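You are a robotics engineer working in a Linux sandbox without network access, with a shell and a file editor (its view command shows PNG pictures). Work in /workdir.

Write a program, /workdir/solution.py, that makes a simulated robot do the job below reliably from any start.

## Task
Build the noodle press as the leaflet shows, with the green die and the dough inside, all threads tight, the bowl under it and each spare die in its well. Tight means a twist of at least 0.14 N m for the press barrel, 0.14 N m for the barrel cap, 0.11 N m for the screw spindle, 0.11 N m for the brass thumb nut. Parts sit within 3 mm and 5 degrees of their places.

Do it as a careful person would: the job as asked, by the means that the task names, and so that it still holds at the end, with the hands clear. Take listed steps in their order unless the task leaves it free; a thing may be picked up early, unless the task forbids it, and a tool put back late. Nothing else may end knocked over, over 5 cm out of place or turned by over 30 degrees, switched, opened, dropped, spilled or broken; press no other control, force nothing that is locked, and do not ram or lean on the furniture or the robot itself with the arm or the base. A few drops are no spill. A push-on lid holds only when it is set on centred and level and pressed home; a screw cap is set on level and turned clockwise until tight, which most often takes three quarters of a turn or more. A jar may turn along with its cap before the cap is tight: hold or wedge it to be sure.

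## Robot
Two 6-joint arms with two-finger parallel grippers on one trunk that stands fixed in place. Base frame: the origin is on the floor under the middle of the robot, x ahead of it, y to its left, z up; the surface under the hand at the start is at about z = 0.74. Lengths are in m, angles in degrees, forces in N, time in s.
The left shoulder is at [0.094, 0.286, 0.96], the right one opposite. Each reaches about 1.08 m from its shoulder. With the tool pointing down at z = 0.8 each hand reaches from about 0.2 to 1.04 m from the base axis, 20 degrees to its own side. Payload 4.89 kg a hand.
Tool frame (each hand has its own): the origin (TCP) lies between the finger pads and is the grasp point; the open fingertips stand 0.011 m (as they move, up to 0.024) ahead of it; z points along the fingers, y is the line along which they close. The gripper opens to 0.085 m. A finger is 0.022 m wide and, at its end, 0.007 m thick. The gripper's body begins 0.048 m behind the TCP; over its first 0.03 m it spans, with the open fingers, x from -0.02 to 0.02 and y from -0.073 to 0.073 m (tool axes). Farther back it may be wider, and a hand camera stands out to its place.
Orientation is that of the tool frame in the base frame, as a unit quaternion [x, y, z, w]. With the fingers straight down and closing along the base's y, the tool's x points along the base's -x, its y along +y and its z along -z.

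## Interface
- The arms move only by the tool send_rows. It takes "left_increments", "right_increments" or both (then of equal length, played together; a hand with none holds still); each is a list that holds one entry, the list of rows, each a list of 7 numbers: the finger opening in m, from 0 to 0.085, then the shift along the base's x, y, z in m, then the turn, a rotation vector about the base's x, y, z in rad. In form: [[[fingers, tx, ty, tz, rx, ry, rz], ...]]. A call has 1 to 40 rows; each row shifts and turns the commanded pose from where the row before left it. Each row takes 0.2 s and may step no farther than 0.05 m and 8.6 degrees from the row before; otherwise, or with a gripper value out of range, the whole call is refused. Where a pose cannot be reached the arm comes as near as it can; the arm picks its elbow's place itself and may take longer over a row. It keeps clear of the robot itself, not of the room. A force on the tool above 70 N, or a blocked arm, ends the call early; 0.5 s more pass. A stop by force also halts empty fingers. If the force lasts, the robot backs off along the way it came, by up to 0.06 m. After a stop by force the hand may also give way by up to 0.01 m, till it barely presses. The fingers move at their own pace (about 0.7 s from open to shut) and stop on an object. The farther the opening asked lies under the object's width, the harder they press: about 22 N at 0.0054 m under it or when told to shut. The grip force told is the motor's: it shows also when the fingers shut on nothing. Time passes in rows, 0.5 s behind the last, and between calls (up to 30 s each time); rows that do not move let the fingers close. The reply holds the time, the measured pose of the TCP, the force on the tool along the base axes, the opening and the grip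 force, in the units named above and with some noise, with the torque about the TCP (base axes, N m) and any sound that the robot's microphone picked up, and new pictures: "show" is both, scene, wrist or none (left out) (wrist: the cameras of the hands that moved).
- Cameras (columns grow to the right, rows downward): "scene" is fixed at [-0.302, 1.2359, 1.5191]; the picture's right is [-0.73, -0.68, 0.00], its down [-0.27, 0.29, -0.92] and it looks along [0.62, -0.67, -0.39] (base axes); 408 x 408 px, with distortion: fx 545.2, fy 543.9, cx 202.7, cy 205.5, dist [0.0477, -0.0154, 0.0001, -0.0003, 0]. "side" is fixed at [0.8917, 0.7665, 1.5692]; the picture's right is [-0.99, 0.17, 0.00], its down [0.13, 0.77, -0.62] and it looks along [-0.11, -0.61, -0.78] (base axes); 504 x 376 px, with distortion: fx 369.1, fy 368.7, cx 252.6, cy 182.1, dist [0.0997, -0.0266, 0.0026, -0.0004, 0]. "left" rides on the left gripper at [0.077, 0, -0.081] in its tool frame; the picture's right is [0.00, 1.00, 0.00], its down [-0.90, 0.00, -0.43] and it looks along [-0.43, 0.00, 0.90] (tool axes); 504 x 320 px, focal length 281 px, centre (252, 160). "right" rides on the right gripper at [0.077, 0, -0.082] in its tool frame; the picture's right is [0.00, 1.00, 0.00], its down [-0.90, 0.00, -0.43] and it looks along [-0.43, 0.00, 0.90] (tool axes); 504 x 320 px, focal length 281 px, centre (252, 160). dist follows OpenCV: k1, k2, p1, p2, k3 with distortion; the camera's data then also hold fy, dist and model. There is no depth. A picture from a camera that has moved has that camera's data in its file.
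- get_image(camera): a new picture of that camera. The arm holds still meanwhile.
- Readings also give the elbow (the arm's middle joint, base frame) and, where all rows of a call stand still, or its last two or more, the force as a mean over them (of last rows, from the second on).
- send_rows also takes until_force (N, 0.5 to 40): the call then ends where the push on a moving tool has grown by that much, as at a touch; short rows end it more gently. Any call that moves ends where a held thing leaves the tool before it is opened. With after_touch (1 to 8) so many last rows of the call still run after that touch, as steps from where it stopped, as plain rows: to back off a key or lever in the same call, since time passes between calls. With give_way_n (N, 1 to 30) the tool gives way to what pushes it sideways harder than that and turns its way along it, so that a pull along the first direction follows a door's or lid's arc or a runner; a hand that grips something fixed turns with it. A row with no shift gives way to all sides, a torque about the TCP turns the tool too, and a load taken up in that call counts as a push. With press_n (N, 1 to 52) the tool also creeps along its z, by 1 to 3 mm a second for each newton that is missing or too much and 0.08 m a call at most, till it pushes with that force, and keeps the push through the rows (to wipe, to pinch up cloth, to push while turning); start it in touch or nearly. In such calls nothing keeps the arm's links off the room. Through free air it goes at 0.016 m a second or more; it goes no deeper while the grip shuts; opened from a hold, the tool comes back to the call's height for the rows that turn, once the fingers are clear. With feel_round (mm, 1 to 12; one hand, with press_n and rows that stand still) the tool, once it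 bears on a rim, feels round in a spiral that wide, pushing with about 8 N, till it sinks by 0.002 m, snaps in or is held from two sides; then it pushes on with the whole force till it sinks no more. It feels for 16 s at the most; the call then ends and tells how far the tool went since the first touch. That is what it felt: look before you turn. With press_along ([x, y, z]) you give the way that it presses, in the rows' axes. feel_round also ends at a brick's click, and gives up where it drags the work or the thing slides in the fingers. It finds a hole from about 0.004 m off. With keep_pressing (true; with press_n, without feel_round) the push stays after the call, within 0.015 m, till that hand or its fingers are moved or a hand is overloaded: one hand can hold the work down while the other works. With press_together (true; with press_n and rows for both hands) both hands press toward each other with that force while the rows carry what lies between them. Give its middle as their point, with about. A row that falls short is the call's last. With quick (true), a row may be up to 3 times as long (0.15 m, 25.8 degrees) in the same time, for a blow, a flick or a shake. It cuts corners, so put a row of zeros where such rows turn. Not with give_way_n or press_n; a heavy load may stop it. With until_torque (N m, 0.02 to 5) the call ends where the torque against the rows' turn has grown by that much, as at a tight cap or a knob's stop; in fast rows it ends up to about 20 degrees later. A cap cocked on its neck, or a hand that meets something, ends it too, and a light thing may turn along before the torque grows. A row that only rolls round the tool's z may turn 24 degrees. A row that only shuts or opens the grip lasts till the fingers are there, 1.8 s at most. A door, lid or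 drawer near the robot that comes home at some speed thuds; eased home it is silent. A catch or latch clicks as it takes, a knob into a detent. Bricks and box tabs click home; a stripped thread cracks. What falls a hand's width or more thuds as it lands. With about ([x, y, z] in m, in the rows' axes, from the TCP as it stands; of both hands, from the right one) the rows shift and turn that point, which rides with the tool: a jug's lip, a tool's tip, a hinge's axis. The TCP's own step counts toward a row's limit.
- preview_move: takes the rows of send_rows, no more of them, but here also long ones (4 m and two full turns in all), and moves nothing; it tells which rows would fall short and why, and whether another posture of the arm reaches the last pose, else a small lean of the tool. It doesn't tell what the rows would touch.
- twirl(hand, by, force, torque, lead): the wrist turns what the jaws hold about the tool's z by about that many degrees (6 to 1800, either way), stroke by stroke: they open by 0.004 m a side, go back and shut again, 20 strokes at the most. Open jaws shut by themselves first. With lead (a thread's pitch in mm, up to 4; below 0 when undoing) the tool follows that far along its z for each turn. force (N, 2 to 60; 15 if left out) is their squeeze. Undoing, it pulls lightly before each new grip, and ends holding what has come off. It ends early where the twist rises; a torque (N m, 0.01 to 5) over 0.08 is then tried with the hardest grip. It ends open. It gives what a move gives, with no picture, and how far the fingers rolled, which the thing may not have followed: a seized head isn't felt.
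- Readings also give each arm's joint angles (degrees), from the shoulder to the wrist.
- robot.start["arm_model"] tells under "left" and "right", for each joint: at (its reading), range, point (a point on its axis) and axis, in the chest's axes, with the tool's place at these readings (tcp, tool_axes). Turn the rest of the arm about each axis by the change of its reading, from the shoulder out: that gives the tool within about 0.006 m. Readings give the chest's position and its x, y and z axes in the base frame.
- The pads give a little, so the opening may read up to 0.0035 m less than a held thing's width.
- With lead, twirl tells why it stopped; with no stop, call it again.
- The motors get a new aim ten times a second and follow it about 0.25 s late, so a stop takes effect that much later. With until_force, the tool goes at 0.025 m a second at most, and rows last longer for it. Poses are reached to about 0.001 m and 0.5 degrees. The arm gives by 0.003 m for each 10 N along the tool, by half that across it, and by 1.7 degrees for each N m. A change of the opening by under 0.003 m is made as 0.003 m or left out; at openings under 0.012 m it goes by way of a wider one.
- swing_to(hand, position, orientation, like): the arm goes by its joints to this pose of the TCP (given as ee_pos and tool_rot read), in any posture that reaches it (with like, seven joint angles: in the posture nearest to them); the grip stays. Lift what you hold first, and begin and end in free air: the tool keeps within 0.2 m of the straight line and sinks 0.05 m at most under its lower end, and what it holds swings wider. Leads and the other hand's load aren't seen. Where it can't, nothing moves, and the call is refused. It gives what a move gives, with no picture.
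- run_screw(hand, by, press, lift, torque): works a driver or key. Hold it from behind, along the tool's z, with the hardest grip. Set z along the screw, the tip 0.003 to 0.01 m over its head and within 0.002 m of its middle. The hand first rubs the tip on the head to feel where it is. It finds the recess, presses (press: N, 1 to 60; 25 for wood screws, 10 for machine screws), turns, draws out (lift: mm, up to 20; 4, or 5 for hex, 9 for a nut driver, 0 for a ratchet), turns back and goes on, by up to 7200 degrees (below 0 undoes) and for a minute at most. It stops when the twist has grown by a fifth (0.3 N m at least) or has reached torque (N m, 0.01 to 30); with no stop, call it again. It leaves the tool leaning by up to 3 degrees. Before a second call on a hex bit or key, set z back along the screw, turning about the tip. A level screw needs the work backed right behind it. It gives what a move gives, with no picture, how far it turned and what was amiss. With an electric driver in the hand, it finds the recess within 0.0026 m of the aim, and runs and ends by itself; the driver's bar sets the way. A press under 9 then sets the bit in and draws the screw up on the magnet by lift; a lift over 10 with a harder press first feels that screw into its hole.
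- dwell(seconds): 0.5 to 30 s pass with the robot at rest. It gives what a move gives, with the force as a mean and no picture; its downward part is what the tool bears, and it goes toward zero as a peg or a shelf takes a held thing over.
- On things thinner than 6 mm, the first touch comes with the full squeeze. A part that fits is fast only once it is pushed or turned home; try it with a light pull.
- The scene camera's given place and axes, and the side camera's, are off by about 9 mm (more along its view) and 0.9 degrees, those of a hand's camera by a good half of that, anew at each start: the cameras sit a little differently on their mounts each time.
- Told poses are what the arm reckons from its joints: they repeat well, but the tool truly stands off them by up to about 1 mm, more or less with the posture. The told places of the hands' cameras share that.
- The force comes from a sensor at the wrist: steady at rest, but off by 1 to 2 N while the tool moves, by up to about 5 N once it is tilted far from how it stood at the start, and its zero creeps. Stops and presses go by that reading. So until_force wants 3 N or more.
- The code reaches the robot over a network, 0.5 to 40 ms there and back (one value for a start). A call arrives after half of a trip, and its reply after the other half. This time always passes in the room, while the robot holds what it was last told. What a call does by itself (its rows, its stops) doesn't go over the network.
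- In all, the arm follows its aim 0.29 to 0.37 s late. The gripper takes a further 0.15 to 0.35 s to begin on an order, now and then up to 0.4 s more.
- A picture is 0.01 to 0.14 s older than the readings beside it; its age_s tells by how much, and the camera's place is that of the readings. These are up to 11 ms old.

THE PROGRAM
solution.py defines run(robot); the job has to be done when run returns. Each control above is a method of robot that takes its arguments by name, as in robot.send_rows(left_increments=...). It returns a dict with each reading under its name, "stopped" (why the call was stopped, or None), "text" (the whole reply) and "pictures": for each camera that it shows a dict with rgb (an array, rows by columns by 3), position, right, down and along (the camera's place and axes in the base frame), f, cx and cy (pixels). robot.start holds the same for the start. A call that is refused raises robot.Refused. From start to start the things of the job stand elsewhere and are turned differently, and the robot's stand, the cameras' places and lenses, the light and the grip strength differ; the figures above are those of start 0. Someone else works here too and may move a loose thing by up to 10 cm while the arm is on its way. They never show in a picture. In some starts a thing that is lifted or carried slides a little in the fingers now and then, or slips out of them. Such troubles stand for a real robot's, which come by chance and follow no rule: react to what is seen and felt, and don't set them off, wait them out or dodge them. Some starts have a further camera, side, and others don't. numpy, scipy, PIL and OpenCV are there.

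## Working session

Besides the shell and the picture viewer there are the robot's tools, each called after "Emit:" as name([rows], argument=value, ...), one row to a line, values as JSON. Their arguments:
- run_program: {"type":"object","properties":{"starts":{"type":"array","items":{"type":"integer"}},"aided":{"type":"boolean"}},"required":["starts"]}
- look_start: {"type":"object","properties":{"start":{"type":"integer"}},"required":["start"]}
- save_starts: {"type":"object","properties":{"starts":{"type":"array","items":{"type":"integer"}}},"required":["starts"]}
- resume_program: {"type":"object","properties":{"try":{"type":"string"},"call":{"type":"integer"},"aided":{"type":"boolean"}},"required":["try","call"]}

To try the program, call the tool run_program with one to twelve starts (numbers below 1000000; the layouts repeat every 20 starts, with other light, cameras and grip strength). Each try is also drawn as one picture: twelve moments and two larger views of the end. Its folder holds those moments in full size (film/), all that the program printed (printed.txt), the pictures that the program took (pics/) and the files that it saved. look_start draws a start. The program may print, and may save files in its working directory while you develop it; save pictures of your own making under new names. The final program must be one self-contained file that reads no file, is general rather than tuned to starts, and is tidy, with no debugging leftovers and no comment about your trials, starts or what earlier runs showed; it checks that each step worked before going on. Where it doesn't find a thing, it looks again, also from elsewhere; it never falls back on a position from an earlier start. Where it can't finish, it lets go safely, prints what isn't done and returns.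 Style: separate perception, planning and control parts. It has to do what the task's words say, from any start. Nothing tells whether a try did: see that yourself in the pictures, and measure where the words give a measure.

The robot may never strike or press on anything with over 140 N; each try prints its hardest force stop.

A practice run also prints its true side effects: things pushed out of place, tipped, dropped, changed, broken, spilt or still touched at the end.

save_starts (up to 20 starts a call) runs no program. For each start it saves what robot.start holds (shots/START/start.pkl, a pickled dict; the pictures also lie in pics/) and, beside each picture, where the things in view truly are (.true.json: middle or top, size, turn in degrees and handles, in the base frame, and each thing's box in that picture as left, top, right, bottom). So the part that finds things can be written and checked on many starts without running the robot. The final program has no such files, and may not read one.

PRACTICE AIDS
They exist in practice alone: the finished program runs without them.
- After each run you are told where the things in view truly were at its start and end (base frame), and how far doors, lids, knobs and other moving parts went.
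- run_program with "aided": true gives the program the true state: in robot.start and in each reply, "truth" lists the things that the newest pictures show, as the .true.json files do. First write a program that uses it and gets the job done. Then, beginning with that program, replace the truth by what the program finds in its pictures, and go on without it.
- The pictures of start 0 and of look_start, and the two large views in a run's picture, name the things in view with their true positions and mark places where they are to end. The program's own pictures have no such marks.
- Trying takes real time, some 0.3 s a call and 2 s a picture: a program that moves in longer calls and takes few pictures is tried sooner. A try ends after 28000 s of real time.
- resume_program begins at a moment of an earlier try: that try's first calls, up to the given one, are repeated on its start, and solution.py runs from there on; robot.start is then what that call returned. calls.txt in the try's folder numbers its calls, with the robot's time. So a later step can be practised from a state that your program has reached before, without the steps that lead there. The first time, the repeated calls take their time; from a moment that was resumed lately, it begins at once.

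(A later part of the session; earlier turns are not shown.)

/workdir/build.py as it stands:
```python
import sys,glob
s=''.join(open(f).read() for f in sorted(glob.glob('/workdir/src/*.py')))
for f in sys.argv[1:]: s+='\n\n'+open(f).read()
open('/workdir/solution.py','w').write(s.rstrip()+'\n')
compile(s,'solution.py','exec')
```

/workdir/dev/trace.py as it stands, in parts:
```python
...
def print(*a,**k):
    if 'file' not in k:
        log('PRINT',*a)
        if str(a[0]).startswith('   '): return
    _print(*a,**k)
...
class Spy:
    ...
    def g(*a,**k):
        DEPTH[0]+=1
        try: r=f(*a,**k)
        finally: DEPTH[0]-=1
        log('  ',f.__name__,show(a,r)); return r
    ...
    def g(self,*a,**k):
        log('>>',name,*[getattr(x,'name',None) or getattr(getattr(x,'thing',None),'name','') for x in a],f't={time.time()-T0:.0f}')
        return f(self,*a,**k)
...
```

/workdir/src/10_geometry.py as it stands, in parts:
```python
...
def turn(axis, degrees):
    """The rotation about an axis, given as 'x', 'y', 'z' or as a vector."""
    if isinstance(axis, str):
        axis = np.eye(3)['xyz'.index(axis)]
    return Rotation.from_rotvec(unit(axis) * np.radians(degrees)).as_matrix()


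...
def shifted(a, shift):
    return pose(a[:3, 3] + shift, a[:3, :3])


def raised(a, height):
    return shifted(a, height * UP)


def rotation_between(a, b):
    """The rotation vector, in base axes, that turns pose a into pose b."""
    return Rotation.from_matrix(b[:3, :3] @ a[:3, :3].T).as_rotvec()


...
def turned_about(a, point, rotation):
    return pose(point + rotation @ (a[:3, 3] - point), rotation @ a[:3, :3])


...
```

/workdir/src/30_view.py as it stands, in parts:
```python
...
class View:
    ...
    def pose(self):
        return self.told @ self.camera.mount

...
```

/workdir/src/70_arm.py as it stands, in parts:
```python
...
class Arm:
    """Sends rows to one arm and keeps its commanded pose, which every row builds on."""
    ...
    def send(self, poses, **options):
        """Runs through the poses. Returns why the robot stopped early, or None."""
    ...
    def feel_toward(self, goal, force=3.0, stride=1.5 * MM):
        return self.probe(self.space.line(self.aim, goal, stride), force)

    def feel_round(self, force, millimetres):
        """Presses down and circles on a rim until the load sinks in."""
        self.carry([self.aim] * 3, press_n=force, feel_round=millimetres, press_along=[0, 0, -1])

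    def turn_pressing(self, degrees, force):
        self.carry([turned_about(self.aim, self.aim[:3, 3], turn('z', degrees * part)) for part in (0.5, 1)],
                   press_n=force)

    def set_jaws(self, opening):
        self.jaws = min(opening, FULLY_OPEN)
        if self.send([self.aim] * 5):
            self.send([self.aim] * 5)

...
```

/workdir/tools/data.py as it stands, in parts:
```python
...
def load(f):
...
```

```bash
cd /workdir && cat src/35_fit.py src/40_search.py; cat dev/trace.py dev/truthy.py; cat tools/brief.py; ls tools dev runs
```

```text
# ----------------------------------------------------------------------------
# Perception: fitting a thing's edges to pictures
# ----------------------------------------------------------------------------
class Scene:
    """Where the things are known to be. Mounted parts ride with the stand."""

    def __init__(self, table):
        self.table = table
        self.top = None
        self.places = {}
        self.mounted = []
        self.lost = {}      # for each thing that has gone astray, where it was last

    def put(self, thing, place):
        if thing is STAND and self.mounted:
            shift = place @ inverse(self.places[STAND])
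            self.places.update({part: shift @ self.places[part] for part in self.mounted})
        self.places[thing] = place
        self.lost.pop(thing, None)

    def lose(self, thing):
        self.lost[thing] = thing.middle(self.places[thing])
        if thing not in (STAND, LEAFLET):
            del self.places[thing]

    def on_stand(self, at, height):
        return self.places[STAND] @ pose(np.array([*at, height]) * MM)

    def group(self, thing):
        """The shapes that move as one with a thing, each with its pose in the thing's frame."""
        riders = self.mounted if thing is STAND else []
        return [(thing.shape, np.eye(4))] + [(part.shape, inverse(self.places[STAND]) @ self.places[part])
                                             for part in riders]

    def others(self, thing):
        apart = [thing, *self.lost] + (self.mounted if thing is STAND or STAND in self.lost else [])
        return [(other.shape, place) for other, place in self.places.items() if other not in apart]


@dataclass
class Leeway:
    """How far a thing may be from where it is expected: a shift along two axes and a turn about the third."""
    shift: float
    turn: float = 0.0
    axes: np.ndarray = None
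    lift: float = 0.1 * MM
    tilt: float = 0.01

    def __post_init__(self):
        self.axes = np.eye(3) if self.axes is None else self.axes

    def stiffness(self):
        spread = [self.shift, self.shift, self.lift, *np.radians([self.tilt, self.tilt, self.turn + 0.01])]
        frame = np.kron(np.eye(2), self.axes)
        return frame @ np.diag(1 / np.square(spread)) @ frame.T


def resting_leeway(thing, place, shift):
    """The leeway of a thing that rests on a level surface."""
    turns = thing.period or angle_between(place[:3, 2], UP) % 170 > 10
    return Leeway(shift, np.degrees(0.6 * shift / thing.shape.radius) if turns else 0.0)


@dataclass
class Sighting:
    place: np.ndarray
    support: float      # the share of the edges in view that the pictures confirm
    seen: float         # the share of the edges that is in view, in the best picture


class Outline:
    """The edges that one view would show of a thing that is at about this place."""

    def __init__(self, view, thing, place, scene):
        self.view, self.hub = view, thing.shape.middle
        group = scene.group(thing)
        screens = [(shape, place @ relative) for shape, relative in group] + scene.others(thing)
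        columns, whole = [], 0.0
        for shape, relative in group:
            points, tangents, weights = shape.visible_edges(apply(inverse(place @ relative), view.eye))
            whole += weights.sum()
            points, tangents = apply(relative, points), tangents @ relative[:3, :3].T
            world = apply(place, points)
            seen = view.shows(world)
            for screen, at in screens:
                if screen is not shape and seen.any() and self.in_line(screen, at, thing, place):
                    seen[seen] = ~screen.hides(apply(inverse(at), world[seen]), apply(inverse(at), view.eye))
            columns.append((points[seen], tangents[seen], weights[seen]))
        self.points, self.tangents, self.weights = (np.concatenate(column) for column in zip(*columns))
        self.seen = self.weights.sum() / max(whole, 1e-6)

    def in_line(self, screen, at, thing, place):
        first, second = apply(at, screen.middle) - self.view.eye, thing.middle(place) - self.view.eye
        widths = [screen.radius / np.linalg.norm(first), thing.shape.radius / np.linalg.norm(second)]
        return np.radians(angle_between(first, second)) < np.arcsin(np.minimum(widths, 1)).sum()

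    def votes(self, place, shifts):
        """How well the picture's edges agree with the outline, for each shift of the place."""
        view, every = self.view, len(self.points) // 160 + 1
        points = apply(place, self.points[::every])
        normals = view.normals(points, self.tangents[::every] @ place[:3, :3].T)
        layers = np.round(np.arctan2(normals[:, 1], normals[:, 0]) / np.pi * view.DIRECTIONS).astype(np.int32)
        local = apply(inverse(view.pose), points).astype(np.float32)
        moves = (shifts @ view.pose[:3, :3]).astype(np.float32)
        scale = view.focal / np.maximum(local[:, 2] + moves[:, 2:], 0.01)
        columns, rows = (np.clip((local[:, k] + moves[:, k, None]) * scale + float(view.centre[k] + 0.5),
                                 0, int(view.size[k] - 1)).astype(np.int32) for k in (0, 1))
        return view.edge_maps[layers % view.DIRECTIONS, rows, columns] @ (every * self.weights[::every])

    def match(self, place, reach):
        """Finds the picture's edge beside every point, at most reach pixels away."""
        points = apply(place, self.points)
        pixels = self.view.project(points)
        self.normals = self.view.normals(points, self.tangents @ place[:3, :3].T)
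        offsets = steps(reach + 0.5, 0.25)
        probes = (pixels[:, None] + offsets[:, None] * self.normals[:, None]).astype(np.float32)
        profiles = cv2.remap(self.view.image, probes[..., 0], probes[..., 1], cv2.INTER_CUBIC,
                             borderMode=cv2.BORDER_REPLICATE)
        slopes, offsets = np.linalg.norm(profiles[:, 4:] - profiles[:, :-4], axis=2), offsets[2:-2]
        best = (slopes * np.exp(-0.5 * (offsets / reach) ** 2)).argmax(axis=1)
        strength = slopes[np.arange(len(best)), best] * (best > 0) * (best < len(offsets) - 1)
        self.found = pixels + offsets[best, None] * self.normals
        self.clarity = strength ** 2 / (strength ** 2 + 8 ** 2)

    def equations(self, place, tolerance):
        """The matches' misses and weights, and how the misses follow a twist of the thing and of the camera."""
        view, world = self.view, apply(place, self.points)
        local = apply(inverse(view.pose), world)
        misses = np.sum(self.normals * (self.found - view.pixels(local)), axis=1)
        weights = self.weights * self.clarity / (1 + (misses / tolerance) ** 2)
        inward = -np.sum(self.normals * local[:, :2], axis=1) / local[:, 2]
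        by_local = np.c_[self.normals, inward] * view.focal / local[:, 2:]
        by_world = by_local @ view.pose[:3, :3].T
        by_thing = np.c_[by_world, np.cross(world - apply(place, self.hub), by_world)]
        return misses, weights, by_thing, -np.c_[by_local, np.cross(local, by_local)]


def nudged(thing, place, step):
    return shifted(turned_about(place, thing.middle(place), twist(step)[:3, :3]), step[:3])


def outlines_of(views, thing, place, scene):
    outlines = [Outline(view, thing, place, scene) for view in views]
    return [outline for outline in outlines if len(outline.points) >= 8]


def support_of(outlines, place):
    for outline in outlines:
        outline.match(place, 2.0)
    confirmed = sum(outline.equations(place, 1.0)[1].sum() for outline in outlines)
    return confirmed / max(sum(outline.weights.sum() for outline in outlines), 1e-6)


def align(views, thing, guess, scene, leeway):
    """The place within the leeway at which the outline gathers the most votes."""
    pixel = min(np.linalg.norm(thing.middle(guess) - view.eye) / view.focal for view in views)
    reach = steps(leeway.shift, max(1.5 * pixel, leeway.shift / 14))
    lifts = steps(leeway.lift, 4 * MM) if leeway.lift > 2 * MM else [0.0]
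    shifts = lattice(reach, reach, lifts) @ leeway.axes.T
    outlines, best, most = outlines_of(views, thing, guess, scene), guess, 0.0
    for angle in steps(leeway.turn, np.degrees(2.5 * pixel / thing.shape.radius)) if outlines else ():
        place = turned_about(guess, thing.middle(guess), turn(leeway.axes[:, 2], angle))
        votes = sum(outline.votes(place, shifts) for outline in outlines)
        if votes.max() > most:
            best, most = shifted(place, shifts[votes.argmax()]), votes.max()
    return best


def locate(views, thing, guess, scene, leeway):
    """Fits a thing near the guess: first by votes, then by least squares on the matched edges."""
    place = align(views, thing, guess, scene, leeway)
    stiffness, total = leeway.stiffness(), np.zeros(6)
    for reaches in ((3.0, 2.5), (2.0, 1.5, 1.5)):
        outlines = outlines_of(views, thing, place, scene)
        if not outlines:
            return Sighting(place, 0.0, 0.0)
        for reach in reaches:
            normal, pull = stiffness.copy(), -stiffness @ total
            for outline in outlines:
                outline.match(place, reach)
                misses, weights, by_thing, _ = outline.equations(place, 0.4 * reach)
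                normal += by_thing.T @ (weights[:, None] * by_thing) / EDGE_REDUNDANCY
                pull += by_thing.T @ (weights * misses) / EDGE_REDUNDANCY
            step = np.linalg.solve(normal, pull)
            place, total = nudged(thing, place, step), total + step
    return Sighting(place, support_of(outlines, place), max(outline.seen for outline in outlines))


EDGE_REDUNDANCY = 4.0


def calibrate(camera, views, scene):
    """Finds the camera's mount and the stand's place from views all round the stand. Returns the worst support."""
    place = scene.places[STAND]
    outlines = []
    for view in views:
        own = locate([view], STAND, place, scene, Leeway(0.024, 2.5, lift=0.024, tilt=1.0)).place
        for outline in outlines_of([view], STAND, own, scene):
            outline.match(own, 2.0)
            outlines.append(outline)
    stiffness = np.diag(1 / np.square([0.05, 0.05, 1e-5, 1e-5, 1e-5, 0.1, 0.005, 0.005, 0.005, 0.01, 0.01, 0.01]))
    total = np.zeros(12)
    for tolerance in (30, 10, 4, 2, 1.2, 1.0, 0.8, 0.6, 0.6):
        normal, pull = stiffness.copy(), -stiffness @ total
        for outline in outlines:
            if tolerance < 2:
                outline.match(place, 2.5 * tolerance)
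            misses, weights, by_thing, by_mount = outline.equations(place, tolerance)
            slopes = np.c_[by_thing, by_mount]
            normal += slopes.T @ (weights[:, None] * slopes) / EDGE_REDUNDANCY
            pull += slopes.T @ (weights * misses) / EDGE_REDUNDANCY
        step = np.linalg.solve(normal, pull)
        place, camera.mount, total = nudged(STAND, place, step[:6]), camera.mount @ twist(step[6:]), total + step
    return place, [support_of([outline], place) for outline in outlines]


# ----------------------------------------------------------------------------
# Perception: searching the table for a thing
# ----------------------------------------------------------------------------
MAP_CELL = 3 * MM
MAP_CORNER = np.array([0.2, -0.75])
MAP_SIZE = (350, 500)


def resting_pose(thing, posture, yaw=0.0):
    """How a thing rests on a level surface at z = 0, its middle over the origin."""
    tilt, height = {'upright': (0, 0), 'flipped': (180, thing.height), 'lying': thing.lying}[posture]
    place = pose(height * UP, turn('z', yaw) @ turn('y', tilt))
    return shifted(place, -apply(place, thing.mark.middle) * [1, 1, 0])


def unexplained(view, thing, scene):
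    """The pixels that show neither the fingers nor a known thing other than this one."""
    mask = np.zeros_like(view.free)
    for shape, place in scene.others(thing):
        mask |= view.silhouette(shape.hulls, place)
    return view.free & (1 - grown(mask, 1))


def colour_map(views, masks, colours, height):
    """How much every cell of a level plane shows the colours, as a mean over the views."""
    total, weight = np.zeros((2, *MAP_SIZE[::-1]), np.float32)
    cells = np.array([[MAP_CELL, 0, MAP_CORNER[0]], [0, MAP_CELL, MAP_CORNER[1]], [0, 0, height], [0, 0, 1]])
    for view, mask in zip(views, masks):
        lens = np.array([[view.focal, 0, view.centre[0]], [0, view.focal, view.centre[1]], [0, 0, 1]])
        to_pixels = lens @ (inverse(view.pose) @ cells)[:3]
        trust = mask * view.steepness ** 6 * (view.steepness > 0.5)
        ahead = (np.arange(MAP_SIZE[0]) * to_pixels[2, 0] + np.arange(MAP_SIZE[1])[:, None] * to_pixels[2, 1]
                 + to_pixels[2, 2]) > 0
        for layer, source in ((total, trust * view.share(colours)), (weight, trust)):
            layer += ahead * cv2.warpPerspective(source, to_pixels, MAP_SIZE,
                                                 flags=cv2.INTER_LINEAR | cv2.WARP_INVERSE_MAP)
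    return total / (weight + 0.002)


def table_top(views, height):
    """The cells of the map that lie on the table: the hull of the largest wooden area."""
    wood = (colour_map(views, [view.free for view in views], ('wood',), height) > 0.6).astype(np.uint8)
    _, labels, areas, _ = cv2.connectedComponentsWithStats(cv2.erode(wood, np.ones((5, 5), np.uint8)))
    top = np.zeros_like(wood)
    paint(top, np.argwhere(labels == 1 + areas[1:, cv2.CC_STAT_AREA].argmax())[:, ::-1])
    return top


def footprint_kernel(points):
    """Weights that reward a colour on the points' footprint and count against it just outside."""
    reach = int(np.abs(points[:, :2]).max() / MAP_CELL) + 6
    inside = np.zeros((2 * reach + 1,) * 2, np.uint8)
    columns, rows = np.round(points[:, :2] / MAP_CELL).astype(int).T + reach
    inside[rows, columns] = 1
    inside = cv2.morphologyEx(inside, cv2.MORPH_CLOSE, np.ones((3, 3), np.uint8))
    ring = grown(inside, 4) - grown(inside, 1)
    return (inside / inside.sum() - 0.7 * ring / ring.sum()).astype(np.float32)


def candidates(views, masks, thing, posture, level, region, count):
    """The places at which the colours in the views suggest the thing, the likeliest first."""
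    mark = thing.mark
    period = 360 if posture == 'lying' else thing.period
    spacing = 6 if mark.radius > 0.1 else 12
    rests = [raised(resting_pose(thing, posture, yaw), level) for yaw in np.arange(0, max(period, 1), spacing)]
    height = np.percentile(apply(rests[0], mark.filling)[:, 2], 70)
    colour = colour_map(views, masks, thing.colours, height)
    fits = np.array([cv2.filter2D(colour, -1, footprint_kernel(apply(rest, mark.filling))) for rest in rests])
    best = fits.max(axis=0) * region
    places = []
    while len(places) < count and best.max() > 0.22:
        row, column = np.unravel_index(best.argmax(), best.shape)
        cv2.circle(best, (int(column), int(row)), int(0.5 * thing.shape.radius / MAP_CELL) + 2, 0, -1)
        places.append(shifted(rests[fits[:, row, column].argmax()],
                              [*(MAP_CORNER + MAP_CELL * np.array([column, row])), 0]))
    return places


def colour_agreement(views, masks, thing, place):
    """How well the thing's colours fill its outline at this place, less how far they spill over it."""
    inner, outer = [np.zeros(0)], [np.zeros(1)]
    for view, mask in zip(views, masks):
        share = view.share(thing.colours)
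        cells = view.cells(view.project(apply(place, thing.mark.filling)))
        inner.append(share[cells][mask[cells] > 0])
        silhouette = view.silhouette(thing.shape.hulls, place)
        outer.append(share[(grown(silhouette, 6) > grown(silhouette, 2)) & (mask > 0)])
    inner, outer = np.concatenate(inner), np.concatenate(outer)
    return float(inner.mean() - 1.5 * outer.mean()) if len(inner) else 0.0


def best_views(views, masks, thing, place, count):
    """The views that show the most of a thing from nearest by."""
    points = apply(place, thing.mark.filling[::7])
    worth = [mask[view.cells(view.project(points))].mean() ** 2 / np.linalg.norm(thing.middle(place) - view.eye) ** 2
             for view, mask in zip(views, masks)]
    chosen = [i for i in np.argsort(worth)[::-1][:count] if worth[i] > 0.2 * max(worth)]
    return [views[i] for i in chosen], [masks[i] for i in chosen]


def search(views, thing, scene, postures):
    """The place at which colours and edges speak most for the thing, with its score."""
    masks = [unexplained(view, thing, scene) for view in views]
    calibrated = all(view.camera.calibrated for view in views)
    best, top = None, 0.0
    for posture in postures:
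        places = candidates(views, masks, thing, posture, scene.table, scene.top, 5)
        if posture == 'lying' or thing.period == 360:
            places += [turned_about(place, apply(place, thing.mark.middle), turn('z', 180)) for place in places[:3]]
        for guess in places:
            chosen, free = best_views(views, masks, thing, guess, 3 if calibrated else 1)
            if not chosen:
                continue
            turning = 45 if thing.period == 90 else 12 if thing.period or posture == 'lying' else 0
            leeway = Leeway(max(0.009, 0.16 * thing.shape.radius), turning, lift=0.0005 if calibrated else 0.012)
            sighting = locate(chosen, thing, guess, scene, leeway)
            colour = colour_agreement(chosen, free, thing, sighting.place)
            score = sighting.support * max(colour, 0) * min(1.0, sighting.seen / 0.5)
            if score > top:
                best, top = sighting.place, score
    return best, top




def find_leaflet(views, scene):
    """The leaflet faces the robot: it is a wide block that is not wood, with wood before it and at its sides."""
    masks = [unexplained(view, LEAFLET, scene) for view in views]
    wood = colour_map(views, masks, ('wood',), scene.table)
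    other = colour_map(views, masks, [colour for colour in HUES if colour != 'wood'], scene.table) * scene.top
    across, cell = steps(0.2, 0.01), MAP_CELL
    areas = [(other, lattice(across, np.arange(0.005, 0.09, 0.01))),
             (wood, lattice(across, np.arange(-0.035, 0, 0.01))),
             (wood, lattice([-0.24, -0.22, 0.22, 0.24], [-0.005, 0.005, 0.015]))]
    guess, best = None, 0.0
    for yaw in -90 + steps(45, 3):
        fit = 0
        for colour, points in areas:
            kernel = np.zeros((171, 171), np.float32)
            columns, rows = np.round(points @ turn('z', yaw)[:2, :2].T / cell).astype(int).T + 85
            kernel[rows, columns] = 1 / len(points)
            fit = fit + cv2.filter2D(colour, -1, kernel, borderType=cv2.BORDER_CONSTANT) / len(areas)
        if fit.max() > best:
            row, column = np.unravel_index(fit.argmax(), fit.shape)
            guess, best = pose([*(MAP_CORNER + cell * np.array([column, row])), scene.table], turn('z', yaw)), fit.max()
    return locate(views, LEAFLET, guess, scene, Leeway(0.03, 4.0)).place, float(best)


# ---- dev tracing (aided runs): logs to log.txt, pickles views ----
import pickle, time, traceback, functools
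LOG=open('log.txt','w'); TRUTH={}; REC=[]; T0=time.time(); CALLS=[0]
NAMES={'noodle press stand':STAND,'enamel bowl':BOWL,'green noodle die':GREEN_DIE,'white noodle die':WHITE_DIE,'orange noodle die':ORANGE_DIE,'blue noodle die':BLUE_DIE,'rice dough':DOUGH,'brass piston':PISTON,'red hand wheel':WHEEL,'press barrel':BARREL,'barrel cap':CAP,'screw spindle':SPINDLE,'brass thumb nut':NUT,'green saucer':SAUCER,'spindle holder':HOLDER,'leaflet':LEAFLET}
np.set_printoptions(precision=1,suppress=True,linewidth=200)
def log(*a): print(f'[{CALLS[0]}]',*a,file=LOG,flush=True)
_print=print
def print(*a,**k):
    if 'file' not in k:
        log('PRINT',*a)
        if str(a[0]).startswith('   '): return
    _print(*a,**k)
def terr(thing,place):
    t=TRUTH.get(thing)
    if t is None or thing is LEAFLET: return ''
    e=(apply(place,[0,0,thing.height/2])-t['centre'])*1e3
    return f"err{e} tilt {angle_between(place[:3,2],UP):.0f}/{t['tilt']}"
class Spy:
    def __init__(s,r): s.r=r; s.start=r.start; s.Refused=r.Refused
    def __getattr__(s,n):
        def f(**k):
            CALLS[0]+=1; r=getattr(s.r,n)(**k)
            if n=='get_image':
                TRUTH.clear(); TRUTH.update({NAMES[t['name']]:t for t in r.get('truth',[])}); log('pic',k['camera'])
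            else:
                side='left' if 'left_increments' in k or k.get('hand')=='left' else 'right'
                o={a:b for a,b in k.items() if 'incre' not in a}
                extra=[l[:160] for l in r['text'].split('\n') if l and not l.startswith(('left','right','chest','clock','truth','stopped'))]
                log(n,side,o,len(k.get(side+'_increments',[[]])[0]),np.array(r[side+'_ee_pos'])*1e3-[0,0,740],'F',np.array(r[side+'_ft_force']),'open',round(r[side+'_opening']*1e3,1),r[side+'_finger_force'],(r['stopped'] or '')[:150],*extra)
            return r
        return f
_locate=locate; DEPTH=[0]
def locate(views,thing,guess,scene,leeway):
    s=_locate(views,thing,guess,scene,leeway)
    if not DEPTH[0]: log(f'   locate {thing.name} sup {s.support:.2f} seen {s.seen:.2f} moved {(thing.middle(s.place)-thing.middle(guess))*1e3} {np.degrees(np.linalg.norm(rotation_between(guess,s.place))):.1f}°',terr(thing,s.place))
    return s
def quiet(f,show):
    def g(*a,**k):
        DEPTH[0]+=1
        try: r=f(*a,**k)
        finally: DEPTH[0]-=1
        log('  ',f.__name__,show(a,r)); return r
    return g
search=quiet(search,lambda a,r:f'{a[1].name} score {r[1]:.2f} '+(f'{r[0][:3,3]*1e3} {terr(a[1],r[0])}' if r[0] is not None else ''))
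calibrate=quiet(calibrate,lambda a,r:f'{np.array(r[1])*100} {a[0].mount[:3,3]*1e3}')
find_leaflet=quiet(find_leaflet,lambda a,r:f'{r[1]:.2f}')
_slide=Imprint.slide
def slide(self,view):
    r=_slide(self,view); log('   imprint',r,f'L0 {self.pattern@self.sample(view,0):.2f}'); return r
Imprint.slide=slide
def traced(cls,name):
    f=getattr(cls,name)
    def g(self,*a,**k):
        log('>>',name,*[getattr(x,'name',None) or getattr(getattr(x,'thing',None),'name','') for x in a],f't={time.time()-T0:.0f}')
        return f(self,*a,**k)
    setattr(cls,name,g)
for n in('take','hover_over','put_down','let_go'): traced(Fitter,n)
for n in('insist','confirm','recover'): traced(Job,n)
traced(Lookout,'find')
_picture=Lookout.picture
def picture(self,arm):
    v=_picture(self,arm); sc=self.scene
    REC.append(dict(call=CALLS[0],side=arm.side,told=v.told,f=v.focal,c=v.centre,tool=v.tool,opening=v.opening,mount=arm.camera.mount,wood=arm.camera.wood,places={t.name:p for t,p in sc.places.items()},mounted=[t.name for t in sc.mounted],load=arm.load and (arm.load.thing.name,arm.load.in_hand),truth={t.name:d for t,d in TRUTH.items()},top=None))
    return v
Lookout.picture=picture
_run=run
def run(robot):
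    try: _run(Spy(robot))
    except Exception: log(traceback.format_exc()); _print(traceback.format_exc()[-700:])
    pickle.dump(REC,open('rec.pkl','wb')); _print('calls',CALLS[0],'s',round(time.time()-T0))
NAMES={'noodle press stand':STAND,'enamel bowl':BOWL,'green noodle die':GREEN_DIE,'white noodle die':WHITE_DIE,'orange noodle die':ORANGE_DIE,'blue noodle die':BLUE_DIE,'rice dough':DOUGH,'brass piston':PISTON,'red hand wheel':WHEEL,'press barrel':BARREL,'barrel cap':CAP,'screw spindle':SPINDLE,'brass thumb nut':NUT,'green saucer':SAUCER,'spindle holder':HOLDER,'leaflet':LEAFLET}
np.set_printoptions(precision=1,suppress=True,linewidth=200)
def true_place(thing,t):
    c=np.array(t['centre'])
    if thing is LEAFLET: R=turn('z',t['yaw']); return pose([*(c-R@[0,.0965,0])[:2],.74],R)
    R=turn('z',t['yaw'])@turn('y',t['tilt']); return pose(c-R@[0,0,thing.height/2],R)
def truth_of(reply): return {NAMES[t['name']]:t for t in reply.get('truth',[])}
def true_job(robot):
    job=Job(robot)
    for th,t in truth_of(robot.start).items(): job.scene.put(th,true_place(th,t))
    job.scene.top=np.ones(MAP_SIZE[::-1],np.uint8)
    return job
import sys,re
# usage: brief.py log [from_call] [to_call]
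f=sys.argv[1]; a=int(sys.argv[2]) if len(sys.argv)>2 else 0; b=int(sys.argv[3]) if len(sys.argv)>3 else 9999
cur=''
for l in open(f):
    m=re.match(r'\[(\d+)\]',l)
    n=int(m.group(1)) if m else a
    if '>> insist' in l: cur=l.split('insist ')[1].split(' t=')[0]
    if not a<=n<=b: continue
    l=l.rstrip().replace('send_rows ','').replace('the force on the tool changed by as much as was asked','TOUCH').replace('until_force','uf').replace('(right hand)','').replace('(left hand)','')
    l=re.sub(r'; the commanded pose.*','',l); l=re.sub(r'\s+',' ',l)
    if 'locate' in l and cur not in l and 'stand' not in l and 'holder' not in l: continue
    if ' pic ' in l: continue
    print(l[:190])
dev:
collect.py
e1.py
e10.py
e11.py
e2.py
e3.py
e4.py
e5.py
e6.py
e7.py
e8.py
e9.py
exp.py
trace.py
truthy.py

runs:
002_start1
003_start10
004_start10
005_start10
006_start10
007_start20
007_start22
007_start27
007_start32
007_start34
007_start38
008_start10
009_start10
010_start10
011_start10
012_start10
013_start10
014_start10
015_start10
016_start100
016_start101
016_start102
016_start103
016_start104
016_start105
016_start106
016_start107
016_start108
016_start109
017_start110
018_start110
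019_start110
020_start120
020_start121
020_start122
020_start123
020_start124
020_start125
020_start126
020_start127
020_start128
020_start129
021_start110
022_start110
022_start124
022_start125
022_start129
023_start130
023_start131
023_start132
023_start133
023_start134
023_start135
023_start136
023_start137
023_start138
023_start139

tools:
brief.py
bundle.py
bundle0.py
calib_dbg.py
classes.py
colours.py
data.py
guess.py
layouts.py
lf.py
lf2.py
lf3.py
lf4.py
lib.py
mont.py
percept.py
plan.py
rec.py
slides.py
table.py
xlib.py
```

```bash
cd /workdir && for s in 130 131 132 133 134 135 136 137 138 139; do f=runs/023_start$s/log.txt; a=$(grep -m1 'insist wheel' $f | sed 's/^\[\([0-9]*\)\].*/\1/'); echo "== $s wheel at $a: " $(awk -v a=$a -F'[][]' '$2>=a' $f | awk '/insist thumb/{exit} {print}' | grep -E "press_n|until_force" | head -32 | sed -E "s/.*\{([^}]*)\}[^[]*\[ *([-0-9.]+) +([-0-9.]+) +([-0-9.]+) *\].*/\1|\4/" | sed -E "s/'until_force': /U/; s/'press_n': [0-9]+, 'feel_round.*\|/FR|/; s/'press_n': /P/" | tr '\n' ' '); done
```

```text
== 130 wheel at 282:  U5.0|25.7 U3.0|282.7 P3|282.2 P3|281. P3|279.5 U5.0|273.3
== 131 wheel at 244:  U5.0|25.8 U3.0|283.2 P3|283.6 P3|283.8 P3|284. P3|284.1 P3|284.2 P3|284.2 P3|284.2 P3|284.1 P3|283.9 P3|283.6 P3|283.2 P3|282.8 P3|282.1 P3|280.8 P3|279.2 U5.0|273.6
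== 132 wheel at 288:  U5.0|25.9 U3.0|282.7 P3|282.2 P3|281.3 P3|279.9 P3|277.4 U5.0|273.4
== 133 wheel at 311:  U5.0|26. U3.0|282.7 P3|283.1 P3|283.9 P3|284.1 P3|284.4 P3|284.3 P3|284.3 P3|284.3 P3|284.2 P3|284.1 P3|283.9 P3|283.7 P3|283.2 P3|282.5 P3|282. P3|281.6 P3|278.6 U5.0|274.
== 134 wheel at 252:  U5.0|25.7 U3.0|283.6 P3|283.6 P3|283.1 P3|282.4 P3|282.2 P3|282.2 P3|282.3 P3|282.7 P3|283.4 P3|283.8 P3|283.9 P3|284.1 P3|284.4 P3|284.5 P3|284.5 P3|284.3 P3|284.2 P3|284. P3|283.8 P3|283.3 P3|282.3 P3|281.9 P3|281.8 U5.0|273.6
== 135 wheel at 258:  U5.0|25.4 U3.0|283.5 P3|283.1 P3|282.1 P3|281.9 P3|280.5 P3|280.4 U5.0|280.4 U3.0|25.8 U5.0|25.6 U3.0|283.5 P3|283.3 P3|282.6 P3|281.8 P3|281.7 P3|280.4 U5.0|280.3 U3.0|25.5 U5.0|25.5 U3.0|283.3 P3|283.2 P3|282.7 P3|282.1 P3|281. P3|280.7 P3|280.8 P3|280.9 P3|280.7 P3|280.7 P3|280.7 P3|280.7 P3|280.7
== 136 wheel at 275:  U5.0|26.4 U3.0|283.6 P3|283.5 P3|283.1 P3|281.6 P3|279.9 U5.0|274.7
== 137 wheel at 283:  U5.0|25.4 U3.0|26. U5.0|25.5 U3.0|284.8 P3|284.7 P3|284.5 P3|284.6 P3|284.6 P3|284.5 P3|284. P3|283.6 P3|283.5 P3|283.2 P3|282.8 P3|282.1 P3|281.7 U5.0|273.5
== 138 wheel at 277:  U5.0|25.7 U3.0|282.5 P3|282.8 P3|283.3 P3|283.5 P3|283.6 P3|283.7 P3|283.7 P3|283.6 P3|283.5 P3|283.4 P3|283.1 P3|282.6 P3|282.1 P3|281.5 P3|279.9 P3|277.3 U5.0|273.
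== 139 wheel at 261:  U5.0|25.6 U3.0|283.3 P3|283.6 P3|283.7 P3|284.2 P3|284.3 P3|284.5 P3|284.5 P3|284.5 P3|284.5 P3|284.3 P3|284.4 P3|284.2 P3|283.3 P3|283.6 P3|282.8 P3|281.7 P3|281.7 P3|282.2 P3|282.6 P3|283.1 P3|283.6 P3|283.7 P3|283.7 U5.0|283.8
```

```bash
cd /workdir && f=runs/023_start135/log.txt; a=$(grep -m1 'insist wheel' $f | sed 's/^\[\([0-9]*\)\].*/\1/'); python3 tools/brief.py $f $a $((a+45)); cat runs/023_start135/printed.txt | tail -30; python3 -c "
import pickle
r=pickle.load(open('runs/023_start135/rec.pkl','rb'))
t=r[-1]['truth']
for k in ('wheel','spindle'): print(k,t.get(k))
"
```

```text
[258] locate stand sup 0.75 seen 0.46 moved [-0. 0.3 0. ] 0.0° err[-0.9 2.3 0.1] tilt 0/0
[258] locate spindle sup 0.72 seen 0.93 moved [-0. -0.1 0. ] 0.0° err[-1. 1.9 0.1] tilt 0/0
[258] locate spindle sup 0.72 seen 0.93 moved [-0.1 -0.5 0.4] 0.0° err[-1.1 1.7 0.5] tilt 0/0
[258] PRINT confirm spindle [-0.1 -0.5 0.4] 0.72 0.93
[258] >> insist wheel t=868
[258] >> take wheel t=868
[259] right {} 25 [ 608.9 -445.1 85.2] F [ 0.4 -0.6 1. ] open 44.5 0.0
[260] locate wheel sup 0.70 seen 0.97 moved [ 0.1 -0.5 -0. ] 0.0° err[ 0.4 1.8 -0.1] tilt 0/0
[261] right {} 6 [ 609. -446.1 55.3] F [-0.1 -0.8 0.8] open 44.5 0.1
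[262] right {'uf': 5.0} 10 [ 609.6 -446.3 25.4] F [-0.5 -0.5 1. ] open 44.5 0.0
[263] right {} 5 [ 609.6 -446.3 25.5] F [-0.3 -0.9 2.1] open 32.6 35.0
[265] right {} 6 [ 609.4 -446.5 45.5] F [ 0. -0.6 -0.4] open 32.6 34.8
[265] >> hover_over t=882
[266] right {} 34 [808.8 -20.3 304.4] F [-0.1 -0.9 -0.4] open 32.6 35.0
[267] locate stand sup 0.70 seen 0.33 moved [0.3 0.1 0. ] 0.0° err[-0.6 2.4 0.1] tilt 0/0
[267] imprint 0 L0 0.65
[268] right {} 2 [808.8 -20.3 304.5] F [-0.2 -1. -0.3] open 32.6 34.6
[269] right {'uf': 3.0} 25 [809.5 -21.3 283.5] F [-0.3 -2.4 0.4] open 32.6 35.1 stopped in row 18 : TOUCH
[270] right {'press_n': 3} 2 [809.2 -21.1 283.1] F [ 0.9 -2.8 1.5] open 32.6 34.7
[271] right {'press_n': 3} 2 [809.2 -21.5 282.1] F [-0.4 -2.3 1.9] open 32.6 34.8
[272] right {'press_n': 3} 2 [809.4 -21.3 281.9] F [ 0.7 -1.6 0.1] open 32.6 34.7
[273] right {'press_n': 3} 2 [809.5 -21.7 280.5] F [-1. -1.9 0.3] open 32.6 34.7
[274] right {'press_n': 3} 2 [809.4 -21.9 280.4] F [-0.6 -3.6 3. ] open 32.6 34.9
[275] right {'uf': 5.0} 9 [809.4 -21.9 280.4] F [ 0. -0.7 1.2] open 32.6 34.9 stopped in row 5 : TOUCH
[275] PRINT wheel: the wheel does not go on to its square
[275] >> recover t=911
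[276] right {} 5 [809.3 -21.4 300.1] F [ 0.3 -0.1 -0.2] open 32.6 35.4
[276] >> put_down t=914
[276] >> hover_over t=914
[277] right {} 27 [600.4 120.3 49.9] F [-0.3 -0.7 0.3] open 32.6 34.8
[278] imprint 0 L0 0.75
[279] right {} 2 [600.5 120.3 50.1] F [ 0. -0.5 0.1] open 32.6 35.4
[280] right {'uf': 3.0} 21 [600.7 120.5 25.8] F [ 0.4 -0.7 0.8] open 32.6 34.9 stopped in row 21 : TOUCH
[280] >> let_go t=927
[281] right {} 5 [600.6 120.5 25.8] F [ 0.3 -0.9 0.7] open 43.9 0.1
[282] right {} 8 [600.7 120.5 85.5] F [-0.3 -0.7 0.3] open 43.9 0.0
[282] >> take wheel t=930
[283] right {} 10 [600.3 120.3 85. ] F [ 0.1 -0.2 1.2] open 43.9 0.1
[284] locate wheel sup 0.72 seen 0.97 moved [ 0.2 0.8 -0. ] 0.7° err[-0.2 1.2 -0. ] tilt 0/0
[285] right {} 5 [600.8 121.4 55. ] F [ 0.8 -0.6 0.6] open 43.9 0.1
[286] right {'uf': 5.0} 10 [601.1 121. 25.6] F [ 0. -0.9 0.8] open 43.9 0.1
[287] right {} 5 [600.9 121. 25.8] F [-0.3 -1.2 1.5] open 32.6 34.6
[289] right {} 6 [600.3 120.9 45.5] F [-0.1 -0.2 -0.9] open 32.6 34.6
[289] >> hover_over t=941
[290] right {} 27 [809.1 -20.6 304.2] F [ 0.1 -0.6 -0.2] open 32.6 34.3
[291] locate stand sup 0.71 seen 0.33 moved [-0.4 0.1 0. ] 0.0° err[-1. 1.5 0.1] tilt 0/0
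[291] imprint 0 L0 0.71
[292] right {} 2 [809. -20.6 304.3] F [-0.1 -0.6 0. ] open 32.6 34.9
[293] right {'uf': 3.0} 25 [809. -21.2 283.5] F [ 0.1 -1.8 0.5] open 32.6 34.8 stopped in row 18 : TOUCH
[294] right {'press_n': 3} 2 [808.5 -21. 283.3] F [ 0.9 -0.6 2.7] open 32.6 34.9
[295] right {'press_n': 3} 2 [808.6 -21.1 282.6] F [ 0.9 -0.4 0.3] open 32.6 35.0
[296] right {'press_n': 3} 2 [808.8 -21.1 281.8] F [ 0.5 -0.4 0.7] open 32.6 34.7
[297] right {'press_n': 3} 2 [808.8 -21.4 281.7] F [ 3.2 -1.7 3.1] open 32.6 34.6
[298] right {'press_n': 3} 2 [808.8 -21.5 280.4] F [ 1.3 -3.8 1. ] open 32.6 34.2
[299] right {'uf': 5.0} 9 [808.8 -21.6 280.3] F [ 0.4 -1.1 1.5] open 32.6 34.4 stopped in row 5 : TOUCH
[299] PRINT wheel: the wheel does not go on to its square
[299] >> recover t=964
[300] right {} 5 [809. -21.2 300.7] F [-0.3 -0.4 -0.3] open 32.6 35.2
[300] >> put_down t=967
[300] >> hover_over t=967
[301] right {} 27 [600.6 120.3 50.6] F [ 0.3 -0.5 0. ] open 32.6 35.1
[302] imprint 0 L0 0.80
[303] right {} 2 [600.6 120.3 50.8] F [ 0.3 -0.1 0. ] open 32.6 34.8
wheel: the wheel does not go on to its square
wheel: the wheel does not go on to its square
wheel: the wheel left the fingers
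wheel: the left arm fell short
wheel: the left arm fell short
wheel: the left arm fell short
wheel: the left arm fell short
Stopped: the wheel could not be fitted
Not done: wheel, thumb nut
calls 352 s 1093
wheel {'name': 'red hand wheel', 'centre': [0.809, -0.021, 0.994], 'size': [0.09, 0.09, 0.012], 'yaw': 109.0, 'tilt': 0, 'foot_top_z': [0.988, 1.0]}
spindle {'name': 'screw spindle', 'centre': [0.809, -0.021, 0.967], 'size': [0.028, 0.028, 0.092], 'yaw': -70.0, 'tilt': 0, 'foot_top_z': [0.921, 1.013]}
```

```bash
cd /workdir && cat > dev/e12.py <<'EOF'

# wheel seating experiment (resume with the wheel in the right hand over the spindle)
class FakeSpace:
    side='right'
    def line(self,a,b,stride):
        n=int(max(np.linalg.norm(b[:3,3]-a[:3,3])/stride,np.degrees(np.linalg.norm(rotation_between(a,b)))/8))+1
        r=rotation_between(a,b)
        return [pose(a[:3,3]+(b[:3,3]-a[:3,3])*k/n,Rotation.from_rotvec(r*k/n).as_matrix()@a[:3,:3]) for k in range(1,n+1)]
class Tap:
    def __init__(s,r): s.r=r; s.start=r.start; s.last=None
    def __getattr__(s,n):
        def f(**k):
            s.last=getattr(s.r,n)(**k); return s.last
        return f
def run(robot):
    np.set_printoptions(precision=1,suppress=True,linewidth=200)
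    tap=Tap(robot); arm=Arm(tap,FakeSpace()); arm.jaws=0.0
    h=lambda: (arm.pose[2,3]-0.74)*1e3
    def st(): return f"{h():.1f}/{tap.last['right_torque'][2]:.2f}"
    def goto(g,stride=0.01):
        for _ in range(3):
            arm.send(arm.space.line(arm.aim,g,stride)+[g])
            if np.linalg.norm(arm.pose[:3,3]-g[:3,3])<1.2e-3: break
            arm.aim=arm.pose.copy()
    top=arm.pose.copy()
    def spin(p,d): return turned_about(p,p[:3,3],turn('z',d))
    for method,(dx,dy) in [('push',(0,0)),('feel',(0,0)),('drop',(0,0)),('push',(1.5,-1)),('feel',(1.5,-1)),('drop',(1.5,-1)),('feel',(0,-3)),('drop',(0,-3))]:
        goto(shifted(top,[dx*1e-3,dy*1e-3,0]))
        arm.feel_toward(raised(arm.aim,-0.035),3.0)
        out=[st()]; hs=[h()]
        for i in range(22):
            arm.turn_pressing(-5,3); hs.append(h()); out.append(st())
            dip=max(hs)-hs[-1]
            if dip>2.6 or (dip>1.2 and hs[-1]>hs[-2]-0.2) or abs(tap.last['right_torque'][2])>0.15: break
        arm.send([arm.aim]*3); F=np.array(tap.last['right_ft_force'])
        if method=='push':
            arm.feel_toward(raised(arm.aim,-0.012),12.0); res=st()
        elif method=='feel':
            arm.feel_round(10,3); res=st()+' '+(tap.last['stopped'] or '')[:200]
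        else:
            arm.set_jaws(0.040); p=tap.get_image(camera='right')
            w=[t for t in p['truth'] if t['name']=='red hand wheel'][0]; res=f"{w['centre']} {w['tilt']}"
            goto(raised(arm.aim,(w['centre'][2]-0.994)+0.74+0.2737-arm.aim[2,3])); arm.set_jaws(0.0)
        print(method,dx,dy,' '.join(out),'F',F,'=>',res,'xy',(arm.pose-top)[:2,3]*1e3)
        goto(raised(arm.aim,top[2,3]-arm.aim[2,3]),0.004)
        p=tap.get_image(camera='right'); s=[t for t in p['truth'] if t['name']=='screw spindle'][0]; print('    spindle',s['centre'],s['yaw'])
EOF
python3 build.py dev/e12.py && python3 -c "import solution"; sed -n 265,270p runs/023_start135/calls.txt
```

```text
265 869.3 s send_rows
266 876.8 s send_rows
267 876.8 s get_image
268 878.2 s send_rows
269 882.4 s send_rows
270 883.4 s send_rows
```

Emit:
resume_program(try="023_start135", call=268, aided=true)

```text
start 135: the program ran to its end; ended at 1050 s after 117 calls; force stops 0; side effects: np wheel is still touched; picture: runs/024_start135/film.png
truly, at the start (base frame, m): noodle press stand middle [0.81, 0.012, 0.79], turned 90.0 degrees; enamel bowl middle [0.664, 0.235, 0.762], turned -93.0 degrees; green noodle die middle [0.822, -0.376, 0.746], turned 149.0 degrees; white noodle die middle [0.503, 0.008, 0.746], turned 170.0 degrees; orange noodle die middle [0.767, -0.249, 0.746], turned 82.0 degrees; blue noodle die middle [0.6, -0.145, 0.746], turned 164.0 degrees; rice dough middle [0.704, 0.381, 0.761], turned 151.0 degrees; brass piston middle [0.633, 0.042, 0.754], turned 74.0 degrees; red hand wheel middle [0.609, -0.448, 0.746], turned 151.0 degrees; press barrel middle [0.884, 0.202, 0.767], turned -160.0 degrees; barrel cap middle [0.547,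 0.205, 0.754], turned 156.0 degrees; screw spindle middle [0.677, -0.052, 0.752], turned -6.0 degrees; brass thumb nut middle [0.565, 0.002, 0.749], turned -50.0 degrees; spindle holder middle [0.635, -0.24, 0.755], turned -90.0 degrees; green saucer middle [0.77, 0.3, 0.743], turned -90.0 degrees
truly, at the end (base frame, m): noodle press stand middle [0.81, 0.013, 0.79], turned 88.0 degrees; enamel bowl middle [0.808, -0.023, 0.782], turned -76.0 degrees; green noodle die middle [0.808, -0.021, 0.843], turned 147.0 degrees; white noodle die middle [0.872, 0.108, 0.762], turned -148.0 degrees; orange noodle die middle [0.814, 0.111, 0.762], turned 64.0 degrees; blue noodle die middle [0.753, 0.114, 0.762], turned 132.0 degrees; rice dough middle [0.808, -0.021, 0.87], turned 147.0 degrees; brass piston middle [0.808, -0.021, 0.905], turned 72.0 degrees; red hand wheel middle [0.811, -0.023, 1.022], turned 161.0 degrees; press barrel middle [0.808, -0.022, 0.875], turned -17.0 degrees; barrel cap middle [0.808, -0.022, 0.923], turned 153.0 degrees; screw spindle middle [0.808, -0.022, 0.967], turned -19.0 degrees; brass thumb nut middle [0.565, 0.002, 0.749], turned -50.0 degrees; leaflet middle [1.057, -0.176, 0.873], turned -92.0 degrees; spindle holder middle [0.635, -0.24, 0.755], turned -90.0 degrees; green saucer middle [0.77, 0.3, 0.743], turned -90.0 degrees
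push 0 0 283.7/-0.01 283.3/-0.02 282.7/-0.03 281.6/-0.02 280.3/0.01 F [-2.  -2.6 -0.9] => 273.2/0.01 xy [ 0.7 -1.2]
    spindle [0.81, -0.023, 0.967] -16.0
feel 0 0 284.9/-0.02 284.8/0.00 284.5/-0.02 283.4/-0.02 283.1/-0.01 283.2/0.01 F [ 1.5 -3.5  2.2] => 282.2/-0.01 stopped in row 3 (right hand): it sank and bears again, or is held from two sides; the commanded pose is now the measured one xy [ 1.2 -2. ]
    spindle [0.81, -0.022, 0.967] -16.0
drop 0 0 283.8/-0.03 283.5/-0.03 282.8/-0.05 282.4/-0.04 281.9/-0.01 281.9/0.00 F [ 0.3 -4.1  2.6] => [0.81, -0.023, 0.994] 0 xy [ 0.2 -1.6]
    spindle [0.808, -0.022, 0.967] -19.0
push 1.5 -1 297.4/-0.02 298.3/-0.02 296.9/-0.02 295.9/-0.02 294.8/-0.02 F [-3.  -0.3 -0.2] => 285.6/0.00 xy [ 1.2 -0.9]
    spindle [0.808, -0.022, 0.967] -19.0
feel 1.5 -1 298.6/-0.02 296.3/-0.02 295.8/-0.03 F [ 0.2 -0.5  0.1] => 283.3/-0.04 stopped in row 3 (right hand): it sank and bears again, or is held from two sides; the commanded pose is now the measured one xy [-1.8 -1.1]
    spindle [0.808, -0.022, 0.967] -19.0
drop 1.5 -1 286.6/-0.02 286.6/-0.01 286.6/-0.02 285.9/-0.02 285.7/-0.01 285.6/-0.01 285.8/0.00 286.1/-0.01 286.2/-0.01 286.4/-0.02 286.5/-0.02 286.5/-0.02 286.5/-0.02 286.5/-0.02 286.5/-0.02 286.5/-0.02 286.5/-0.01 286.5/-0.02 286.5/-0.01 286.5/-0.02 286.5/-0.03 285.8/-0.04 285.0/-0.01 F [-1.9  0.4  0.8] => [0.808, -0.022, 0.994] 0 xy [-0.3 -0.2]
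    spindle [0.808, -0.022, 0.967] -19.0
feel 0 -3 277.4/-0.01 277.3/-0.01 276.9/-0.02 276.4/-0.02 275.9/-0.03 275.7/0.01 275.9/0.01 F [-3.   0.9  2. ] => 274.7/0.00 stopped in row 3 (right hand): it sank and bears again, or is held from two sides; the commanded pose is now the measured one xy [-1.2 -0.5]
    spindle [0.808, -0.022, 0.967] -19.0
drop 0 -3 277.5/-0.01 277.5/-0.01 276.8/-0.02 276.0/-0.01 275.6/0.00 275.6/0.00 F [-2.3  0.6  1.7] => [0.809, -0.023, 0.999] 17 xy [-2.4 -1.3]
    spindle [0.808, -0.022, 0.967] -19.0
```

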